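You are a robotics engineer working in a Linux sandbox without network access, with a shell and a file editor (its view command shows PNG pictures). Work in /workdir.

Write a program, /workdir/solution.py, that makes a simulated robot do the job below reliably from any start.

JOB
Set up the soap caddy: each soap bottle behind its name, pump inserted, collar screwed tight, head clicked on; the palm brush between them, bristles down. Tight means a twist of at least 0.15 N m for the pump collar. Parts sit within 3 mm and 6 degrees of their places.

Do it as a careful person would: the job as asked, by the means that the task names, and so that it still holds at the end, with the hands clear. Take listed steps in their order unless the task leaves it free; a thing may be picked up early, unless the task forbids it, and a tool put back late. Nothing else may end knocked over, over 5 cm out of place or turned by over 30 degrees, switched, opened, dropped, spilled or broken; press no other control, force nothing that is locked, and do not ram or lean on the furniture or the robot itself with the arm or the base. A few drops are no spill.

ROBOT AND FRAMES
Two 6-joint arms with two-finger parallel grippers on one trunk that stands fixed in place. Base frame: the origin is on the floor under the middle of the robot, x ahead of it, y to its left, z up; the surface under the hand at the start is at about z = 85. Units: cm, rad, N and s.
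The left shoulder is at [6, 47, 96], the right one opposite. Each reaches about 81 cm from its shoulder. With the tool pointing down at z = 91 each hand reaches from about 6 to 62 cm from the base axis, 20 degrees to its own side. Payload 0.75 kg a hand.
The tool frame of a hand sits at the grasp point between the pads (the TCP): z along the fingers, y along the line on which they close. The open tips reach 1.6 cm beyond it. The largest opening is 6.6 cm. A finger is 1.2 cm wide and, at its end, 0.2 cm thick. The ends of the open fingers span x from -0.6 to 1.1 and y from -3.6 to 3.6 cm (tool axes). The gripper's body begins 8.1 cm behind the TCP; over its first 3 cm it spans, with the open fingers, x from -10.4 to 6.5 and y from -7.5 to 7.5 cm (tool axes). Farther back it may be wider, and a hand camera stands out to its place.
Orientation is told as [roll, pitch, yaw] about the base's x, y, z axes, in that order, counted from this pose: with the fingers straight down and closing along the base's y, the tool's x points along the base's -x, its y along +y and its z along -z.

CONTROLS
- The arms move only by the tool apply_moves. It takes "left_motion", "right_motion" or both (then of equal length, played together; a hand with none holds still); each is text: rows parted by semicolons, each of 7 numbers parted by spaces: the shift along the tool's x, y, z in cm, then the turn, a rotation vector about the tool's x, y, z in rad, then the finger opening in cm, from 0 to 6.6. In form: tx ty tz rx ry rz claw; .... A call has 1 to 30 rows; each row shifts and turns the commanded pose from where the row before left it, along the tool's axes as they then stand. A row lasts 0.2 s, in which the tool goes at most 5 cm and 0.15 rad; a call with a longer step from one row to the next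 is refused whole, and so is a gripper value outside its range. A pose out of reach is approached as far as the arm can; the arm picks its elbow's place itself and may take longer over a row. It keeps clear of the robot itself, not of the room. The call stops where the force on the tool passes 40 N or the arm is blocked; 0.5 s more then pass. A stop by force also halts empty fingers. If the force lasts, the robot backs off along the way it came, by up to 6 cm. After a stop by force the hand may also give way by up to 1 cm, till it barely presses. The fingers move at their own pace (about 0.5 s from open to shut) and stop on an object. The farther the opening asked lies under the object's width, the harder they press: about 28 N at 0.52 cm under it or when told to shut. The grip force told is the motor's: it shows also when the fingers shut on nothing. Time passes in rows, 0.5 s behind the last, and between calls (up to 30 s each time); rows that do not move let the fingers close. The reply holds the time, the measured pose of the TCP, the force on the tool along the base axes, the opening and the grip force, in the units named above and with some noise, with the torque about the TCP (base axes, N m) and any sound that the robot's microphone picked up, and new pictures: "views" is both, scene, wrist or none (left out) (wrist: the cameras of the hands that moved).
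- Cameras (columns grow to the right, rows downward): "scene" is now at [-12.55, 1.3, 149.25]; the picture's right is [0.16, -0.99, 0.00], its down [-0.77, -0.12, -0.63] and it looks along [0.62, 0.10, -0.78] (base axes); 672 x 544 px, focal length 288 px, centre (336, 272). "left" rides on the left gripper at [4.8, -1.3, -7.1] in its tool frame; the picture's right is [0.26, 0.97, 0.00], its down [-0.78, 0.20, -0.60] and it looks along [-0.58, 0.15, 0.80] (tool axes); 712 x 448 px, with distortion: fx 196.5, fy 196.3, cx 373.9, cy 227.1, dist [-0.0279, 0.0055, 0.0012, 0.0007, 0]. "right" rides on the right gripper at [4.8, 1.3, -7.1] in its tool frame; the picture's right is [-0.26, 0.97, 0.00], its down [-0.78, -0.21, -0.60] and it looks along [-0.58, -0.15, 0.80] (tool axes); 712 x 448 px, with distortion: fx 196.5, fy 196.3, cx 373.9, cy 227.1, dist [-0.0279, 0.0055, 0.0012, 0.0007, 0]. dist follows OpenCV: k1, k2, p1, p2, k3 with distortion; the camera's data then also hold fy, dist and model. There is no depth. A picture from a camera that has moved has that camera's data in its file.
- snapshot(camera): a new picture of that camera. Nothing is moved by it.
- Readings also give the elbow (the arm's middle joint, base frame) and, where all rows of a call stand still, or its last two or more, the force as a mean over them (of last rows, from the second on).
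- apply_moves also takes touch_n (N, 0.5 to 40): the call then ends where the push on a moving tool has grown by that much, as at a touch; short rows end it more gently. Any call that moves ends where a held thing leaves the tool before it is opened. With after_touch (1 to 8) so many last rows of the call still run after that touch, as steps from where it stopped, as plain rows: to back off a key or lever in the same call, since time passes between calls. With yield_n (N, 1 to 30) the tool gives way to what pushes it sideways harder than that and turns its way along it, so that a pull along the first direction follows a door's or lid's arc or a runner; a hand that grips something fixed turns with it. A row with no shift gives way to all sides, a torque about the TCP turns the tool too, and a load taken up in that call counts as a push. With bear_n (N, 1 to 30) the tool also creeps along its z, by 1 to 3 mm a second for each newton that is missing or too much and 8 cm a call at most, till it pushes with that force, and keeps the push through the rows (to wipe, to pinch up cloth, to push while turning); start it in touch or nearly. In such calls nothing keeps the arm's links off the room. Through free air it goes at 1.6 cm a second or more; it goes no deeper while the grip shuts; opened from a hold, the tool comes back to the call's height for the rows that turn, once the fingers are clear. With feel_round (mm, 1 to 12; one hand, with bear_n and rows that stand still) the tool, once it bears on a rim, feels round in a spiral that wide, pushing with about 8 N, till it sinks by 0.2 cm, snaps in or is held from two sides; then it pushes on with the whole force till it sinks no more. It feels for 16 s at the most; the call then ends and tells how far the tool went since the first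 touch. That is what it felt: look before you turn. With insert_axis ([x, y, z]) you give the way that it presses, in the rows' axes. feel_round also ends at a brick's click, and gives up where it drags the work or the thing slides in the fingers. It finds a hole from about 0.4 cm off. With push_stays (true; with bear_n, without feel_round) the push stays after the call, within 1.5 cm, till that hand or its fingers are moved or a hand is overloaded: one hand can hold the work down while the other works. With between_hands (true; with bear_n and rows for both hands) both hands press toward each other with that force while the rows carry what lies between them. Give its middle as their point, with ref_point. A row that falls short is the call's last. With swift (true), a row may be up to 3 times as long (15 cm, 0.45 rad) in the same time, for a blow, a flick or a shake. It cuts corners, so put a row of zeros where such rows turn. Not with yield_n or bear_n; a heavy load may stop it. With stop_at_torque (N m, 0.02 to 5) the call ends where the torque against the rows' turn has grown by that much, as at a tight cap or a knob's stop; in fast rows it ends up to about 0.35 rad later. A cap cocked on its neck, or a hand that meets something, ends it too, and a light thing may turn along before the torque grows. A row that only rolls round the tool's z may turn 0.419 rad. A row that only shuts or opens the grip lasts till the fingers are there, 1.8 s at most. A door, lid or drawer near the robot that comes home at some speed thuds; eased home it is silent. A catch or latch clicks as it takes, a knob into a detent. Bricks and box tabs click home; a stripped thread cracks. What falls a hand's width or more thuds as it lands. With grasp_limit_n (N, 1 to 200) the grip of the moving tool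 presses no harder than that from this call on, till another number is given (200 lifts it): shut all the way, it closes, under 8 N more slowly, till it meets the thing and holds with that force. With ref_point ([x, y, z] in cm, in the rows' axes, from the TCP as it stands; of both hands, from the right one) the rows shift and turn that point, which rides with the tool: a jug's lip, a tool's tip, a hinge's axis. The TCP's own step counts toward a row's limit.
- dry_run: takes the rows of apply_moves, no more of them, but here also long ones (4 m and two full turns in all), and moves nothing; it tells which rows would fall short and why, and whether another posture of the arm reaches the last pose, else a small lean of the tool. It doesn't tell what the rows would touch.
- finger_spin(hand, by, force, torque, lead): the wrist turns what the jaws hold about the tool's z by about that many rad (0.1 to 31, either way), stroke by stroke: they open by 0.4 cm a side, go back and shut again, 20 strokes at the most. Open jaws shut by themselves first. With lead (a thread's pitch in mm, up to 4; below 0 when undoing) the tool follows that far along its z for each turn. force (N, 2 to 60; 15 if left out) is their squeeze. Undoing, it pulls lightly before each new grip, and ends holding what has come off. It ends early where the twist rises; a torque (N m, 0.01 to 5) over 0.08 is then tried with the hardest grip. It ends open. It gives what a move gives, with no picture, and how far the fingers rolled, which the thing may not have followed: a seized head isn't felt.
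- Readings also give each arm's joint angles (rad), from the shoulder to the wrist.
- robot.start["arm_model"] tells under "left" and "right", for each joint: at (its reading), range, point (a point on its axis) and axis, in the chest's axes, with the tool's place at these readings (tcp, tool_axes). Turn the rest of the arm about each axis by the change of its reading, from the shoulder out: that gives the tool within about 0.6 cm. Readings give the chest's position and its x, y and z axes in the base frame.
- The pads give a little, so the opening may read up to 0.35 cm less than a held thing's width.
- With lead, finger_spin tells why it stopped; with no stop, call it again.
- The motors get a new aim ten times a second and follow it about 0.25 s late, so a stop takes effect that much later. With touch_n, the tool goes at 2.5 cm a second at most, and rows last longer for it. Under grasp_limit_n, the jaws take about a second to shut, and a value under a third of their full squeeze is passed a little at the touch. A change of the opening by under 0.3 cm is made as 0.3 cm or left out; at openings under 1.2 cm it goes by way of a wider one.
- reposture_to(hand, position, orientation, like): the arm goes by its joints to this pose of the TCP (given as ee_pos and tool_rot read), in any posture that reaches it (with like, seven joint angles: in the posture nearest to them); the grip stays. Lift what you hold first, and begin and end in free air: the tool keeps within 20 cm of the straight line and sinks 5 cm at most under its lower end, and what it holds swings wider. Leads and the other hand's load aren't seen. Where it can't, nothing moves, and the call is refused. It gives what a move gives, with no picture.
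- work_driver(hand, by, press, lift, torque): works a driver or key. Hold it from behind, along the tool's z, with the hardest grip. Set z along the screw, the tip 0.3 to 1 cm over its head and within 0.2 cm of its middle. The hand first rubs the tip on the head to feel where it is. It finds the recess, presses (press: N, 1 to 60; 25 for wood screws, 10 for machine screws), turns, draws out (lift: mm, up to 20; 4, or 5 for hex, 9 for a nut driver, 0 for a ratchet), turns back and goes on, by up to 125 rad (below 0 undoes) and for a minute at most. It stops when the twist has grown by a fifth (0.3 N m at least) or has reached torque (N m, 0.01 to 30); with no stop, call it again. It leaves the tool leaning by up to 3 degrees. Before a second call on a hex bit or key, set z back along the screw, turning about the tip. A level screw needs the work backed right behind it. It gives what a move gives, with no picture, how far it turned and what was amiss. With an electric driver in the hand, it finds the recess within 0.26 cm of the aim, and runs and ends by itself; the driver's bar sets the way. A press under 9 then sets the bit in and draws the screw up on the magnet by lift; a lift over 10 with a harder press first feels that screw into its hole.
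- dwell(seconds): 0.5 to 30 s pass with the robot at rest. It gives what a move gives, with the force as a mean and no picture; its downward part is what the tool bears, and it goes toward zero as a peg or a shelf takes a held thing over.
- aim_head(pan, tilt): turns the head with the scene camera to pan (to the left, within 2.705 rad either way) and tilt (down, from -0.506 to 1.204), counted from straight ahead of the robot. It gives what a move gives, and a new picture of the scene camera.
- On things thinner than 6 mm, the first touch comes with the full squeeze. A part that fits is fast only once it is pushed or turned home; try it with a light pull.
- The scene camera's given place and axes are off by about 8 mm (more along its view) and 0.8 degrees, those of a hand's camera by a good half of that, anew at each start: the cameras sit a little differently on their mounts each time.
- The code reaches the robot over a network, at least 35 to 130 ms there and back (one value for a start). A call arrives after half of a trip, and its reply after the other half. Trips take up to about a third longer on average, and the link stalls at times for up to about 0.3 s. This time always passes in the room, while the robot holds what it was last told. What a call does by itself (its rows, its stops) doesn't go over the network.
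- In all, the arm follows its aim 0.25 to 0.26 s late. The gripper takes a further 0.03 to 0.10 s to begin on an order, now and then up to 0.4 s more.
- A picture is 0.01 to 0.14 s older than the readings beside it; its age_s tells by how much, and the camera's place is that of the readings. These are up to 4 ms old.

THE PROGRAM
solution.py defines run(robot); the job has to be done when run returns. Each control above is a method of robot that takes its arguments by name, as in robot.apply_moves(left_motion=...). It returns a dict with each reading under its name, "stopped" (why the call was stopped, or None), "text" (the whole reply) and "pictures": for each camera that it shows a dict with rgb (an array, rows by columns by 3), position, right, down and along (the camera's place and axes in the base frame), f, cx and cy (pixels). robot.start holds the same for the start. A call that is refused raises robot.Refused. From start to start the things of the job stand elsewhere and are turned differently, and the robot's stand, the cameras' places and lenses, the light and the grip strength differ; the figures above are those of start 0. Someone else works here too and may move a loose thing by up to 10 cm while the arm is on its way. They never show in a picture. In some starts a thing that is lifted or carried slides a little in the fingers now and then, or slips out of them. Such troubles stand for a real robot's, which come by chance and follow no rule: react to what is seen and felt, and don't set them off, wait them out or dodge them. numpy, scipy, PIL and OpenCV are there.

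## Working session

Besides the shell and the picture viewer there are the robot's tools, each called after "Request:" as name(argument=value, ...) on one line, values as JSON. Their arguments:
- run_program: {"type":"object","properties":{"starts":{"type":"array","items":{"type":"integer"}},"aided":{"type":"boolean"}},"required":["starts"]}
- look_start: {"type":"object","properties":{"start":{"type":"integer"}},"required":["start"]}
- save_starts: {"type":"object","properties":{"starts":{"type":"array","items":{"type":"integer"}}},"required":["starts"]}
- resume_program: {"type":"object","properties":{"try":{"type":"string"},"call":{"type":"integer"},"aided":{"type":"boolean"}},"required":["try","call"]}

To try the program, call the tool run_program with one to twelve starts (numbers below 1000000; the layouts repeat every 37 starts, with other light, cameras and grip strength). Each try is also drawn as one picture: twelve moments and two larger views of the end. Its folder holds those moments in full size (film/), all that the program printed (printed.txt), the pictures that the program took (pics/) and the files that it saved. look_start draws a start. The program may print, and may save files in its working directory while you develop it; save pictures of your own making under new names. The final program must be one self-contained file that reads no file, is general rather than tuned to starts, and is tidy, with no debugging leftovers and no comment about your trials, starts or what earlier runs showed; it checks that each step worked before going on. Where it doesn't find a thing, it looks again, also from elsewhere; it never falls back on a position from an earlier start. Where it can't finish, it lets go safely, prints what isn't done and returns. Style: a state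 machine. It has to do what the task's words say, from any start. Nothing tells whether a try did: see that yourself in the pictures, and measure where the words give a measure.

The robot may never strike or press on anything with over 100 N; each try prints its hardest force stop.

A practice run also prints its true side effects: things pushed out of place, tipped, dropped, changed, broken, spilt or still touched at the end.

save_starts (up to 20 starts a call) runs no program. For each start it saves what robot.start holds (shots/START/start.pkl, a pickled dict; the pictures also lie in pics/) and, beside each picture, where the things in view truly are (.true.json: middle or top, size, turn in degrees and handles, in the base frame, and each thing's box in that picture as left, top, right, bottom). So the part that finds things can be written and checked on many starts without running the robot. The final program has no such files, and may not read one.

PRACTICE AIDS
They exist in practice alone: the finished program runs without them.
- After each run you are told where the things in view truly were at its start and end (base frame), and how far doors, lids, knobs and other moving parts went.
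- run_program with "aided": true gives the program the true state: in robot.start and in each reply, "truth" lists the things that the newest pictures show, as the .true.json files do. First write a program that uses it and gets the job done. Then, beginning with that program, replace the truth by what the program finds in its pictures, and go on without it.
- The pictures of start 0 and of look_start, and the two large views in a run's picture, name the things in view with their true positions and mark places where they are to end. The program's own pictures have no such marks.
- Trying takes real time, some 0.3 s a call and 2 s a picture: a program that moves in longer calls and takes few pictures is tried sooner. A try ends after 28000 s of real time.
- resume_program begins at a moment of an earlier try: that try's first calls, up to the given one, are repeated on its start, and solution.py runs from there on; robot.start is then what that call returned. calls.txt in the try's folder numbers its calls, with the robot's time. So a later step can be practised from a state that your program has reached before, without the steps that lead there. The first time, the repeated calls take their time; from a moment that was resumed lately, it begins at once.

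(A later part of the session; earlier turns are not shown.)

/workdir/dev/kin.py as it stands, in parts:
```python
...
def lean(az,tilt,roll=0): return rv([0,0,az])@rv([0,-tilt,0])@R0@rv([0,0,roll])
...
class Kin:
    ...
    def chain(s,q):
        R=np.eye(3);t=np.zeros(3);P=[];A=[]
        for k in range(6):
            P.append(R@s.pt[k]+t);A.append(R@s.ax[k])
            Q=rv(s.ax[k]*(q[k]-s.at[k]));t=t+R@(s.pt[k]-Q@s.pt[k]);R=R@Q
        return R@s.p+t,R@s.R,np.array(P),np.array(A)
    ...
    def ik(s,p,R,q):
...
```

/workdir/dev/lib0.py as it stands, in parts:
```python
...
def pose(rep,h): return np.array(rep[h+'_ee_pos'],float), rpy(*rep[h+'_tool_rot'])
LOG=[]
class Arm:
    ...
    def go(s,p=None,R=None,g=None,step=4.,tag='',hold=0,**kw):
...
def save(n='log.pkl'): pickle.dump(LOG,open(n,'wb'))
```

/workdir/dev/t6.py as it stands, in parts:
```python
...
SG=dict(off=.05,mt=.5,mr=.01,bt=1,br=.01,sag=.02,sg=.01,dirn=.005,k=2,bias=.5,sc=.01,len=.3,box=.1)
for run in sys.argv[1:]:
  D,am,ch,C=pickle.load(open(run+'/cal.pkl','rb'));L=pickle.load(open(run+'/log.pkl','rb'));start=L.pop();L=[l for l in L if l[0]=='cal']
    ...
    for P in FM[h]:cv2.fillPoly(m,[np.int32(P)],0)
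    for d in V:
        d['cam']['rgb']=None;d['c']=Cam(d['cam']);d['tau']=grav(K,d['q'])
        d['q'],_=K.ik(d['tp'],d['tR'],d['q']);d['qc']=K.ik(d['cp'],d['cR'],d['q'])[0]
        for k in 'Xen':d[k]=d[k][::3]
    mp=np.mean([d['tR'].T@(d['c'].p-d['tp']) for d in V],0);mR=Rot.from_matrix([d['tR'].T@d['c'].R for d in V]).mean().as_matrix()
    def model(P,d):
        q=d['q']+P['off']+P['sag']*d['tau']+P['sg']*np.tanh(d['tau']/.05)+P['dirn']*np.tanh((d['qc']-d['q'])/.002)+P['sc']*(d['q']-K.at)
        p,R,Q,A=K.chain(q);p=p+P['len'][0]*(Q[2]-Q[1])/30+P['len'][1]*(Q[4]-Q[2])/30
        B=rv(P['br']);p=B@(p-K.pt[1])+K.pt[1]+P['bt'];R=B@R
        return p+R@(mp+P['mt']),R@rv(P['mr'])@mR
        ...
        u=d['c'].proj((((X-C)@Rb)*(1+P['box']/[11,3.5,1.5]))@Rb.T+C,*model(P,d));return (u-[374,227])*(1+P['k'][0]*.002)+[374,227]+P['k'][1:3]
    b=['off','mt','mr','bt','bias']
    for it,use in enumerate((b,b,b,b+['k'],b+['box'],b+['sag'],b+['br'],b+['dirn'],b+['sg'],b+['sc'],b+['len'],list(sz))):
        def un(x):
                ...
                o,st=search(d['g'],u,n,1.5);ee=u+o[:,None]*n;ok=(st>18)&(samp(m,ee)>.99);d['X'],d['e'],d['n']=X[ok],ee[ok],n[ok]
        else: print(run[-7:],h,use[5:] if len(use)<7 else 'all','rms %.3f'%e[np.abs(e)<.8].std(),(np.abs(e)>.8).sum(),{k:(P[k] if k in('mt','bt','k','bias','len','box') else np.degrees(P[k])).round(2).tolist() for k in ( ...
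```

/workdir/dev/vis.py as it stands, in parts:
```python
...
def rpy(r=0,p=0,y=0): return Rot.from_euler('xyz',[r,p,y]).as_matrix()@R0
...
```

```bash
cd /workdir; cat > dev/t7.py <<'E'
import sys;sys.path.insert(0,'dev')
from vis import *
L=pickle.load(open(sys.argv[1]+'/log.pkl','rb'));start=L.pop()
for h in('left','right'):
    K=Kin(start,h);q0=None
    for i,(tag,hh,p,R,rep) in enumerate([l for l in L if l[0]=='fr' and l[1]==h]):
        q=K.ik(np.array(rep[h+'_ee_pos']),rpy(*rep[h+'_tool_rot']),np.array(rep[h+'_joint angles'])[J])[0];qc=K.ik(p,R,q)[0]
        if q0 is None:q0=qc
        if h=='left' or i%4==0:print('%5.2f'%np.degrees(qc-q0)[0],np.degrees(q-q0).round(2),'lag',np.degrees(qc-q).round(2),rep[h+'_wrist_force'])
E
python3 dev/t7.py $(ls -d runs/*_start1 | tail -1)
```

```text
 0.00 [-0.6  -0.43  0.34  0.35  0.49 -0.2 ] lag [ 0.6   0.43 -0.34 -0.35 -0.49  0.2 ] [-2.6, 3.8, -1.7]
 0.25 [-0.4  -0.18  0.29  0.53  0.57 -0.1 ] lag [ 0.65  0.43 -0.04 -0.28 -0.32  0.35] [-0.6, 1.5, 0.0]
 0.50 [-0.14  0.09  0.37  1.1   0.74 -0.16] lag [ 0.64  0.41  0.13 -0.6  -0.24  0.66] [-0.9, 1.1, 0.3]
 0.75 [0.16 0.18 0.61 1.   0.75 0.2 ] lag [ 0.59  0.57  0.14 -0.25  0.    0.55] [0.4, 0.5, -0.3]
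 1.00 [0.31 0.53 0.78 1.22 1.13 0.55] lag [ 0.69  0.47  0.22 -0.22 -0.13  0.45] [0.6, -0.4, 0.4]
 1.25 [0.53 0.95 0.93 1.86 1.46 0.59] lag [ 0.72  0.3   0.32 -0.61 -0.21  0.66] [-0.3, -0.7, 0.4]
 1.50 [1.03 1.   1.4  1.81 1.48 1.21] lag [ 0.47  0.5   0.1  -0.31  0.02  0.29] [0.9, 0.0, 1.2]
 1.75 [1.42 1.25 1.82 1.97 1.64 1.68] lag [ 0.33  0.5  -0.07 -0.22  0.11  0.07] [-0.7, 0.6, 0.1]
 2.00 [1.51 1.66 1.63 2.06 2.22 1.8 ] lag [ 0.49  0.34  0.37 -0.06 -0.22  0.2 ] [0.3, 0.6, 1.1]
 1.75 [1.53 1.66 1.76 2.09 2.26 1.66] lag [ 0.22  0.09 -0.01 -0.34 -0.51  0.09] [-1.7, 1.6, -1.2]
 1.50 [1.51 1.74 1.64 1.94 1.91 1.6 ] lag [-0.01 -0.24 -0.14 -0.44 -0.41 -0.1 ] [-1.1, 1.1, -1.3]
 1.25 [1.32 1.66 1.1  1.98 1.92 1.15] lag [-0.07 -0.41  0.15 -0.73 -0.67  0.1 ] [-0.6, 1.5, -0.6]
 1.00 [1.13 1.76 0.87 1.28 1.51 1.11] lag [-0.13 -0.76  0.13 -0.28 -0.51 -0.11] [1.3, -0.8, -0.9]
 0.75 [0.84 1.71 0.68 1.31 1.19 0.63] lag [-0.09 -0.96  0.07 -0.56 -0.44  0.12] [0.3, -1.5, -0.2]
 0.50 [0.6  1.59 0.87 1.14 0.9  0.46] lag [-0.1  -1.09 -0.37 -0.64 -0.4   0.04] [-0.5, -0.7, -1.3]
 0.25 [0.22 1.29 0.36 0.78 0.74 0.1 ] lag [ 0.03 -1.04 -0.11 -0.53 -0.49  0.15] [1.5, -1.7, -0.9]
 0.00 [ 0.06  1.07  0.35  0.6   0.59 -0.04] lag [-0.06 -1.07 -0.35 -0.6  -0.59  0.04] [0.3, -0.9, -1.8]
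-0.25 [-0.12  0.66  0.14  0.39  0.06 -0.36] lag [-0.13 -0.91 -0.38 -0.64 -0.31  0.11] [1.3, -2.3, 0.6]
-0.50 [-0.2   0.58  0.08 -0.27 -0.09 -0.46] lag [-0.3  -1.08 -0.58 -0.23 -0.41 -0.04] [0.5, -0.4, -1.1]
-0.75 [-0.63  0.23  0.01 -0.19 -0.48 -0.67] lag [-0.12 -0.98 -0.76 -0.56 -0.27 -0.08] [0.6, -0.9, -1.5]
-1.00 [-1.   -0.07 -0.25 -0.17 -0.72 -1.16] lag [ 0.   -0.93 -0.75 -0.83 -0.28  0.16] [0.2, -0.1, -0.3]
-1.25 [-1.08 -0.15 -0.56 -0.55 -0.93 -1.36] lag [-0.17 -1.1  -0.69 -0.7  -0.32  0.11] [-0.1, -1.6, -1.0]
-1.50 [-1.3  -0.51 -0.56 -0.92 -1.32 -1.38] lag [-0.2  -0.99 -0.94 -0.58 -0.18 -0.12] [-0.8, -1.1, -1.4]
-1.75 [-1.66 -0.7  -1.15 -1.2  -1.38 -1.84] lag [-0.09 -1.05 -0.6  -0.55 -0.37  0.09] [1.0, -0.6, -1.8]
-2.00 [-1.77 -0.79 -1.69 -1.53 -1.47 -1.96] lag [-0.23 -1.21 -0.31 -0.47 -0.53 -0.04] [1.4, -0.8, -1.3]
-1.90 [-1.77 -0.8  -1.77 -1.66 -1.67 -1.87] lag [-0.13 -1.1  -0.13 -0.24 -0.23 -0.03] [0.7, -1.1, -0.9]
-1.80 [-1.79 -0.81 -1.82 -1.38 -1.48 -1.97] lag [-0.01 -0.99  0.02 -0.42 -0.32  0.17] [1.3, -0.7, -0.1]
-1.70 [-1.78 -0.83 -1.8  -1.69 -1.19 -1.57] lag [ 0.08 -0.87  0.1  -0.01 -0.51 -0.13] [1.6, -1.2, -0.7]
-1.60 [-1.81 -0.84 -1.59 -1.22 -1.65 -1.73] lag [ 0.21 -0.76 -0.01 -0.38  0.05  0.13] [2.3, -2.7, 1.2]
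-1.50 [-1.79 -0.82 -1.55 -1.08 -1.3  -1.55] lag [ 0.29 -0.68  0.05 -0.42 -0.2   0.05] [0.7, 0.0, -0.5]
-1.40 [-1.78 -0.86 -1.49 -1.1  -1.15 -1.53] lag [ 0.38 -0.54  0.09 -0.3  -0.25  0.13] [0.7, 1.2, -0.5]
-1.30 [-1.79 -0.83 -1.56 -1.15 -0.71 -1.48] lag [ 0.49 -0.47  0.26 -0.15 -0.59  0.18] [0.0, 1.2, -0.8]
-1.20 [-1.76 -0.82 -1.53 -0.78 -0.85 -1.41] lag [ 0.56 -0.38  0.33 -0.42 -0.35  0.21] [0.0, -0.1, 0.7]
-1.10 [-1.68 -0.82 -1.4  -0.76 -0.86 -1.44] lag [ 0.58 -0.28  0.3  -0.34 -0.24  0.34] [0.1, -0.7, -0.2]
-1.00 [-1.33 -0.82 -1.3  -0.75 -0.71 -0.96] lag [ 0.33 -0.18  0.3  -0.25 -0.29 -0.04] [-0.3, -0.8, 0.7]
-0.90 [-1.3  -0.82 -1.15 -0.35 -0.68 -0.95] lag [ 0.4  -0.08  0.25 -0.55 -0.22  0.05] [0.8, -0.7, 0.1]
-0.80 [-1.28 -0.83 -1.12 -0.29 -0.7  -0.97] lag [ 0.48  0.03  0.32 -0.51 -0.1   0.17] [-0.3, -0.5, 0.3]
-0.70 [-1.31 -0.8  -1.13 -0.2  -0.31 -1.05] lag [ 0.61  0.1   0.43 -0.5  -0.39  0.35] [1.8, -1.7, 1.0]
-0.60 [-1.05 -0.83 -0.48 -0.2  -0.71 -0.98] lag [ 0.45  0.23 -0.12 -0.4   0.11  0.38] [1.4, -1.3, 0.9]
-0.50 [-0.98 -0.82 -0.1  -0.34 -0.8  -0.52] lag [ 0.48  0.32 -0.4  -0.16  0.3   0.02] [1.7, -1.2, 1.1]
-0.40 [-0.96 -0.74 -0.09  0.14 -0.38 -0.57] lag [ 0.56  0.34 -0.31 -0.54 -0.02  0.17] [-1.3, 3.0, 0.0]
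-0.30 [-0.94 -0.66 -0.11  0.23 -0.14 -0.65] lag [ 0.64  0.36 -0.19 -0.53 -0.16  0.35] [0.0, 0.4, 0.5]
-0.20 [-0.84 -0.64 -0.07  0.48 -0.09 -0.67] lag [ 0.64  0.44 -0.13 -0.68 -0.11  0.47] [-1.2, 1.6, -0.4]
-0.10 [-0.51 -0.52 -0.01  0.02  0.19 -0.03] lag [ 0.41  0.42 -0.09 -0.12 -0.29 -0.07] [-1.2, 1.9, -0.5]
 0.00 [-0.42 -0.47 -0.05  0.33  0.3   0.  ] lag [ 0.42  0.47  0.05 -0.33 -0.3  -0.  ] [-0.3, 1.1, 1.0]
 1.00 [0.5  0.65 0.67 1.35 1.4  0.51] lag [ 0.5   0.35  0.33 -0.35 -0.4   0.49] [-0.7, -0.2, 1.0]
 1.00 [0.52 0.65 0.94 1.34 1.36 0.52] lag [ 0.48  0.35  0.06 -0.34 -0.36  0.48] [0.2, -0.6, 1.5]
 1.00 [0.53 0.64 1.01 1.34 1.3  0.53] lag [ 0.47  0.36 -0.01 -0.34 -0.3   0.47] [0.9, -0.4, 1.3]
 1.00 [0.54 0.7  0.92 1.33 1.45 0.55] lag [ 0.46  0.3   0.08 -0.33 -0.45  0.45] [0.0, -1.5, 1.0]
-1.00 [-0.82 -0.08 -0.33 -0.33 -0.52 -0.73] lag [-0.18 -0.92 -0.67 -0.67 -0.48 -0.27] [0.5, -0.4, -1.7]
-1.00 [-0.82 -0.14 -0.28 -0.47 -0.75 -0.88] lag [-0.18 -0.86 -0.72 -0.53 -0.25 -0.12] [0.8, -0.6, -0.8]
-1.00 [-0.82 -0.11 -0.4  -0.47 -0.65 -0.88] lag [-0.18 -0.89 -0.6  -0.53 -0.35 -0.12] [-0.4, -1.1, -1.5]
-1.00 [-0.83 -0.06 -0.52 -0.46 -0.57 -0.9 ] lag [-0.17 -0.94 -0.48 -0.54 -0.43 -0.1 ] [0.6, -0.7, 0.2]
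 0.00 [-0.05  0.01  0.16  0.22  0.57  0.38] lag [ 0.05 -0.01 -0.16 -0.22 -0.57 -0.38] [-2.3, -3.0, -1.9]
 1.00 [0.67 0.57 0.92 1.05 0.88 1.05] lag [ 0.33  0.43  0.08 -0.05  0.12 -0.05] [1.1, 0.4, 2.5]
 2.00 [1.87 1.76 1.43 1.95 2.47 2.14] lag [ 0.13  0.24  0.57  0.05 -0.47 -0.14] [-0.5, 0.0, 1.0]
 1.00 [1.37 1.72 1.33 1.15 1.66 1.3 ] lag [-0.37 -0.72 -0.33 -0.15 -0.66 -0.3 ] [-1.3, -0.9, -1.9]
-0.00 [0.27 1.3  0.3  0.3  0.29 0.07] lag [-0.27 -1.3  -0.3  -0.3  -0.29 -0.07] [0.7, 0.7, -0.8]
-1.00 [-0.87  0.46 -1.01 -0.34 -0.22 -1.28] lag [-0.13 -1.46  0.01 -0.66 -0.78  0.28] [-0.1, 0.5, -1.2]
-2.00 [-1.72 -0.82 -1.62 -1.64 -2.08 -1.73] lag [-0.28 -1.18 -0.38 -0.36  0.08 -0.27] [1.2, 2.7, -0.7]
-1.60 [-1.78 -0.85 -1.73 -1.15 -1.22 -1.72] lag [ 0.18 -0.75  0.13 -0.45 -0.38  0.12] [1.2, 0.6, -0.3]
-1.20 [-1.71 -0.89 -0.96 -1.02 -1.36 -1.3 ] lag [ 0.51 -0.31 -0.24 -0.18  0.16  0.1 ] [3.0, 2.2, 1.4]
-0.80 [-1.52 -0.88 -0.71 -0.12 -1.06 -1.39] lag [ 0.72  0.08 -0.09 -0.68  0.26  0.59] [1.2, 0.2, 1.3]
-0.40 [-0.87 -0.6  -0.55 -0.2  -0.3  -0.61] lag [ 0.47  0.2   0.15 -0.2  -0.1   0.21] [0.5, -0.1, 0.2]
-0.00 [-0.37 -0.35  0.24  0.29  0.11 -0.27] lag [ 0.37  0.35 -0.24 -0.29 -0.11  0.27] [0.0, -0.3, -0.1]
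 1.00 [0.74 0.41 1.29 1.06 0.74 0.76] lag [ 0.26  0.59 -0.29 -0.06  0.26  0.24] [0.5, -0.5, 0.6]
-1.00 [-0.99  0.42 -0.49 -0.35 -0.86 -1.09] lag [-0.01 -1.42 -0.51 -0.65 -0.14  0.09] [-0.1, -0.1, -1.0]
```

```bash
cd /workdir; cat dev/lib0.py dev/kin.py > solution.py; cat >> solution.py <<'E'
def run(robot):
    L=Arm(robot,'left');R=Arm(robot,'right')
    R.go([30,-42,116],rpy())
    A=L;sg=1
    K=Kin(robot.start,A.h);q=np.array(A.rep[A.h+'_joint angles'])[J]
    p=np.array([44,3*sg,104.]);az0=np.arctan2(p[1]-47*sg,p[0]-6)
    A.go(p,lean(az0,.6))
    for i in range(10):
        LOG.append(('fr',A.h,A.p,A.R,robot.dwell(seconds=.5)))
    for i in range(10):
        A.go(tag='fr')
    for i in range(10):
        A.go(A.p+[0,0,-.1],tag='fr')
    for i in range(10):
        LOG.append(('fr',A.h,A.p,A.R,robot.dwell(seconds=.5)))
    A.go([40,22,104],lean(-.8,0),g=0)
    A.go([41,21.5,88.5])
    def show(r): print('\n'.join(l for l in r['text'].split('\n') if not l.startswith(('right','chest','head','left_el','left_j'))),'\n')
    show(A.go([41,21.5,84.5],touch_n=5,step=.5))
    show(robot.apply_moves(left_motion='0 0 0 0 0 0 0'))
    show(robot.apply_moves(left_motion='0 0 -1.5 0 0 0 0'))
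    print(robot.dry_run(left_motion='0 0 -1.5 0 0 0 0;-60 0 0 0 0 0 0')['text'])
    A.p,A.R=pose(robot.dwell(seconds=.5),'left')
    show(A.go([41,15.5,A.p[2]],touch_n=15,step=.5,views='scene'))
    LOG.append(robot.start)
    save()
E
```

```text
(no output)
```

Request:
run_program(starts=[1], aided=true)

```text
start 1: the program ran to its end; ended at 51 s after 50 calls; force stops 0; side effects: sc caddy is still touched; picture: runs/007_start1/film.png
truly, at the start (base frame, cm): soap caddy middle [43.2, 7.5, 86.5], turned -87.0 degrees; dish soap bottle middle [32.6, 29.3, 90.8], turned -65.0 degrees; pump insert middle [43.7, -14.6, 91.9], turned -74.0 degrees; hand soap bottle middle [42.7, 28.0, 90.8], turned 165.0 degrees; pump insert middle [45.2, -20.0, 91.9], turned -74.0 degrees; palm brush middle [31.7, -11.2, 88.7], turned -87.0 degrees; pump collar middle [34.9, 12.5, 85.9], turned 97.0 degrees; pump head middle [31.8, 7.5, 86.1], turned -93.0 degrees; pump collar middle [32.7, 17.9, 85.9], turned -94.0 degrees; pump head middle [31.8, 1.6, 86.1], turned -60.0 degrees; pump stand middle [44.4, -17.3, 89.7], turned -74.0 degrees; scrubbing brush middle [60.7, 28.1, 89.2], turned -20.0 degrees
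truly, at the end (base frame, cm): soap caddy middle [43.6, 5.3, 86.5], turned -87.0 degrees; dish soap bottle middle [32.6, 29.3, 90.8], turned -65.0 degrees; pump insert middle [43.7, -14.6, 91.9], turned -74.0 degrees; hand soap bottle middle [42.7, 28.0, 90.8], turned 165.0 degrees; pump insert middle [45.2, -20.0, 91.9], turned -74.0 degrees; palm brush middle [31.7, -11.2, 88.7], turned -87.0 degrees; pump collar middle [34.9, 12.5, 85.9], turned 97.0 degrees; pump head middle [31.8, 7.5, 86.1], turned -93.0 degrees; pump collar middle [32.7, 17.9, 85.9], turned -94.0 degrees; pump head middle [31.8, 1.6, 86.1], turned -60.0 degrees; scrubbing brush middle [60.7, 28.1, 89.2], turned -20.0 degrees; dish cloth middle [66.2, 1.8, 85.3], its own corners [[52.5, 14.0, 85.5], [53.8, -10.9, 85.3], [78.8, -10.0, 85.5], [77.7, 15.0, 85.4]], 100% lying open; sink stopper middle [59.0, 40.0, 86.9], turned -90.0 degrees; pump stand middle [44.4, -17.3, 89.7], turned -74.0 degrees
truly, parts that move: rice cooker heat dial turns from 210 (shut) to 0 (open) degrees: 210 at the start, 210 to 210 on the way, 210 at the end; left store cupboard door turns from 0 (shut) to 108 (open) degrees: 0 at the start, 0 to 0 on the way, 0 at the end
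clock: 45.3
left_ee_pos: [41.07, 21.22, 87.42]
left_tool_rot: [-0.002, -0.012, -0.798]
left_wrist_force: [-0.3, 0.6, 2.2]
left_ft_torque: [0.1, -0.11, 0.0]
left_finger_gap: 0.0
left_finger_force: 23.7
left joints allow a turn about the tool's z of: [2.793, -3.142]
stopped in row 6 (left hand): the force on the tool changed by as much as was asked; the commanded pose now lies on the row's line, as far along as the tool got 

clock: 46.0
left_ee_pos: [41.08, 21.22, 87.43]
left_tool_rot: [-0.002, -0.012, -0.798]
left_wrist_force: [0.2, -0.1, -0.2]
left_mean force: [-0.15, 0.06, 0.75]
left_ft_torque: [0.01, 0.0, 0.03]
left_finger_gap: 0.0
left_finger_force: 23.8
left joints allow a turn about the tool's z of: [2.793, -3.142] 

clock: 46.8
left_ee_pos: [40.81, 21.44, 88.17]
left_tool_rot: [-0.005, 0.007, -0.798]
left_wrist_force: [0.0, -0.4, -1.5]
left_ft_torque: [0.0, -0.04, -0.03]
left_finger_gap: 0.0
left_finger_force: 23.6
left joints allow a turn about the tool's z of: [2.793, -3.142] 

left hand would fall short: row 2 (row 2: the arm is stretched; short by 44.2 cm and 0.0 rad; no clear posture reaches the last pose from here)
clock: 50.8
left_ee_pos: [41.85, 16.47, 89.25]
left_tool_rot: [0.003, -0.009, -0.78]
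left_wrist_force: [-4.2, 6.7, 3.6]
left_ft_torque: [0.0, 0.02, -0.03]
left_finger_gap: 0.0
left_finger_force: 23.8
left joints allow a turn about the tool's z of: [2.967, -3.142]
```

```bash
cd /workdir; python3 dev/t7.py $(ls -d runs/*_start1 | tail -1) | awk 'NR%2==1' | cut -c1-100
```

```text
 0.00 [ 0.08 -0.82  1.71  0.13 -0.14  0.2 ] lag [-0.08  0.82 -1.71 -0.13  0.14 -0.2 ] [-2.3, 2.3, -1
 0.00 [ 0.03 -0.8   1.64  0.23 -0.15  0.1 ] lag [-0.03  0.8  -1.64 -0.23  0.15 -0.1 ] [-3.3, 1.8, -1
-0.00 [ 0.03 -0.74  1.51  0.23 -0.08  0.1 ] lag [-0.03  0.74 -1.51 -0.23  0.08 -0.1 ] [-1.8, 2.0, -0
-0.00 [ 0.04 -0.72  1.47  0.22 -0.05  0.11] lag [-0.04  0.72 -1.47 -0.22  0.05 -0.11] [-2.9, 2.8, -1
-0.00 [ 0.02 -0.77  1.54  0.24 -0.2   0.09] lag [-0.02  0.77 -1.54 -0.24  0.2  -0.09] [-1.6, 1.3, -0
-0.00 [-0.01 -0.67  1.36  0.26 -0.12  0.05] lag [ 0.01  0.67 -1.36 -0.26  0.12 -0.05] [-2.2, 1.5, 0.
-0.00 [-0.02 -0.65  1.32  0.26 -0.09  0.04] lag [ 0.02  0.65 -1.32 -0.26  0.09 -0.04] [-1.8, 2.2, -0
-0.00 [-0.04 -0.62  1.28  0.28 -0.08  0.02] lag [ 0.04  0.62 -1.28 -0.28  0.08 -0.02] [-1.4, 1.7, 0.
-0.00 [-0.04 -0.59  1.23  0.28 -0.06  0.02] lag [ 0.04  0.59 -1.23 -0.28  0.06 -0.02] [-1.0, 1.4, -0
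-0.00 [-0.02 -0.65  1.36  0.2  -0.25  0.08] lag [ 0.02  0.65 -1.36 -0.2   0.25 -0.08] [-1.6, 2.4, -0
-0.00 [-0.04 -0.58  1.37  0.17 -0.22  0.12] lag [ 0.04  0.58 -1.19 -0.17  0.04 -0.12] [-3.0, 2.3, -2
-0.00 [-0.04 -0.25  1.07  0.17 -0.02  0.12] lag [ 0.04  0.28 -0.53 -0.17 -0.54 -0.12] [-2.7, 2.8, -0
-0.00 [-0.1  -0.17  1.03  0.36 -0.4  -0.13] lag [ 0.1   0.22 -0.15 -0.36 -0.53  0.13] [-1.4, 0.1, -0
-0.00 [-0.05 -0.17  1.11  0.26 -0.76 -0.04] lag [ 0.05  0.24  0.12 -0.26 -0.54  0.04] [-0.5, 0.8, 0.
-0.00 [-0.06 -0.15  1.36  0.27 -1.15 -0.05] lag [ 0.06  0.25  0.21 -0.27 -0.51  0.05] [0.7, -0.8, 0.
-0.00 [-0.09 -0.1   1.38  0.32 -1.22 -0.16] lag [ 0.09  0.21  0.36 -0.33 -0.63  0.16] [0.4, -0.3, 1.
-0.00 [-0.09 -0.1   1.43  0.33 -1.28 -0.16] lag [ 0.09  0.21  0.31 -0.33 -0.57  0.16] [-0.7, 0.1, 1.
-0.00 [-0.1  -0.07  1.48  0.33 -1.24 -0.16] lag [ 0.1   0.18  0.27 -0.33 -0.61  0.17] [-0.2, 0.0, 1.
-0.00 [-0.1  -0.06  1.56  0.33 -1.33 -0.17] lag [ 0.1   0.17  0.18 -0.33 -0.52  0.17] [0.4, -0.5, 1.
-0.00 [-0.09 -0.01  1.45  0.29 -1.16 -0.09] lag [ 0.09  0.12  0.29 -0.29 -0.69  0.09] [-0.6, 0.5, 0.
```

```bash
cd /workdir; python3 - <<'E'
s=open('dev/t6.py').read()
s=s.replace("for run in sys.argv[1:]:","for run,mode in [(r,m) for r in sys.argv[1:] for m in ('ee','cam','joint')]:")
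s=s.replace("        d['q'],_=K.ik(d['tp'],d['tR'],d['q']);d['qc']","        d['q0']=d['q'];d['q'],_=K.ik(d['tp'],d['tR'],d['q']);d['qc']")
s=s.replace("    def model(P,d):","""    for d in V:
        if mode=='joint':d['q']=d['q0']
        if mode=='cam':Rt=d['c'].R@mR.T;d['q']=K.ik(d['c'].p-Rt@mp,Rt,d['q'])[0]
    def model(P,d):""")
s=s.replace("b=['off','mt','mr','bt','bias']","b=['off','mt','mr','bt','bias','box']").replace("(b,b,b,b+['k'],b+['box'],b+['sag'],b+['br'],b+['dirn'],b+['sg'],b+['sc'],b+['len'],list(sz))","(b,b,b,b+['k'],b+['br'])")
s=s.replace("print(run[-7:],h,use[5:] if len(use)<7 else 'all',","print(run[-7:],mode,h,").replace("(use[5:] if len(use)==6 else use if len(use)==5 else [])","(use[6:] if len(use)==7 else ['mt','bt','bias','box'])")
open('dev/t8.py','w').write(s)
E
python3 dev/t8.py runs/005_start1
```

```text
_start1 ee left rms 0.167 0 {'mt': [-0.29, -0.51, 0.43], 'bt': [0.48, 0.07, -0.36], 'bias': [0.07], 'box': [-0.02, -0.01, -0.1]}
_start1 ee left rms 0.165 0 {'k': [-0.22, -0.12, -0.32]}
_start1 ee left rms 0.166 0 {'br': [0.11, 0.22, -0.04]}
_start1 ee right rms 0.183 3 {'mt': [-0.29, -0.0, -0.28], 'bt': [-1.25, 0.14, -0.47], 'bias': [0.25], 'box': [-0.01, -0.01, -0.08]}
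_start1 ee right rms 0.182 3 {'k': [0.18, 0.28, 0.23]}
_start1 ee right rms 0.181 3 {'br': [-0.26, 0.35, -0.04]}
_start1 cam left rms 0.135 0 {'mt': [-0.35, -0.49, 0.27], 'bt': [0.49, -0.03, -0.53], 'bias': [0.03], 'box': [-0.02, -0.01, -0.11]}
_start1 cam left rms 0.130 0 {'k': [-0.97, -0.26, -0.35]}
_start1 cam left rms 0.132 0 {'br': [0.15, 0.22, -0.04]}
_start1 cam right rms 0.156 0 {'mt': [-0.33, 0.01, -0.27], 'bt': [-1.25, 0.12, -0.48], 'bias': [0.37], 'box': [-0.03, -0.02, -0.1]}
_start1 cam right rms 0.153 0 {'k': [0.99, 0.33, 0.5]}
_start1 cam right rms 0.155 0 {'br': [-0.23, 0.19, -0.04]}
_start1 joint left rms 0.249 16 {'mt': [-0.29, -0.53, 0.45], 'bt': [0.4, 0.11, -0.31], 'bias': [0.24], 'box': [-0.02, -0.03, -0.11]}
_start1 joint left rms 0.248 16 {'k': [-0.27, -0.2, -0.05]}
_start1 joint left rms 0.246 17 {'br': [0.24, 0.01, -0.04]}
_start1 joint right rms 0.317 31 {'mt': [-0.32, -0.06, -0.23], 'bt': [-1.4, 0.24, -0.83], 'bias': [0.26], 'box': [0.01, -0.02, -0.05]}
_start1 joint right rms 0.318 26 {'k': [-0.54, 0.08, -0.73]}
_start1 joint right rms 0.316 31 {'br': [-0.13, 0.41, -0.04]}
```

```bash
cd /workdir; cat > dev/t9.py <<'E'
import sys;sys.path.insert(0,'dev')
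from vis import *
for run in sys.argv[1:]:
  L=pickle.load(open(run+'/log.pkl','rb'));start=L.pop()
  for h in('left','right'):
    K=Kin(start,h);T=[];G=[]
    for i,(tag,hh,p,R,rep) in enumerate([l for l in L if l[0] in('fr','cal') and l[1]==h]):
        q=K.ik(np.array(rep[h+'_ee_pos']),rpy(*rep[h+'_tool_rot']),np.array(rep[h+'_joint angles'])[J])[0];qc=K.ik(p,R,q)[0]
        a,B,P,A=K.chain(q);F=np.array(rep.get(h+'_mean force',rep[h+'_wrist_force']));tau=np.cross(A,a-P)@F/100+A@rep[h+'_ft_torque']
        T.append(tau);G.append(qc-q)
    T=np.array(T);G=np.array(G)
    print(run,h,'tau pct',np.percentile(T,10,0).round(2),np.percentile(T,90,0).round(2))
    print('   kp',np.array([-np.polyfit(G[:,j],T[:,j],1)[0] for j in range(6)]).round(1),'corr',np.array([np.corrcoef(G[:,j],T[:,j])[0,1] for j in range(6)]).round(2),'lag sd',np.degrees(G.std(0)).round(2))
E
python3 dev/t9.py runs/006_start1 runs/005_start1 runs/005_start11
```

```text
runs/006_start1 left tau pct [-0.34 -0.48 -0.6  -0.12 -0.26 -0.06] [0.4  0.87 0.57 0.1  0.35 0.04]
   kp [15.8 38.9 36.5 15.5 24.3  4.3] corr [-0.29 -0.78 -0.46 -0.52 -0.31 -0.45] lag sd [0.32 0.62 0.35 0.18 0.19 0.22]
runs/006_start1 right tau pct [-0.39 -0.68 -0.89 -0.14 -0.45 -0.03] [0.31 0.86 0.87 0.11 0.47 0.04]
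   kp [27.4 37.  39.9  5.9 41.5  1.5] corr [-0.51 -0.73 -0.26 -0.23 -0.53 -0.21] lag sd [0.31 0.7  0.25 0.21 0.27 0.23]
runs/005_start1 left tau pct [-0.16 -0.07 -0.72 -0.1  -0.36 -0.06] [0.18 0.33 0.99 0.12 0.57 0.04]
   kp [  2.9  -4.2  58.3   0.5 -11.7   1.5] corr [-0.13  0.17 -0.76 -0.05  0.15 -0.4 ] lag sd [0.34 0.44 0.55 0.49 0.32 0.56]
runs/005_start1 right tau pct [-0.23 -0.2  -0.95 -0.09 -0.63 -0.05] [0.3  0.55 1.17 0.1  0.85 0.03]
   kp [12.6 -4.7 13.9 -0.9 21.   0.9] corr [-0.3   0.21 -0.28  0.18 -0.32 -0.4 ] lag sd [0.3  0.66 1.03 0.82 0.51 0.84]
runs/005_start11 left tau pct [-0.17 -0.05 -1.   -0.14 -0.56 -0.06] [0.18 0.53 1.27 0.14 0.85 0.04]
   kp [  6.7 -15.9  76.2   5.4 -16.   -0.2] corr [-0.2   0.62 -0.79 -0.62  0.16  0.05] lag sd [0.27 0.51 0.61 0.66 0.35 0.73]
runs/005_start11 right tau pct [-0.23 -0.11 -0.92 -0.12 -0.53 -0.04] [0.32 0.58 1.27 0.09 0.97 0.04]
   kp [-3.7 -1.3  3.9  0.6 14.1  0.1] corr [ 0.11  0.06 -0.08 -0.1  -0.26 -0.05] lag sd [0.33 0.69 1.07 0.79 0.7  0.81]
```

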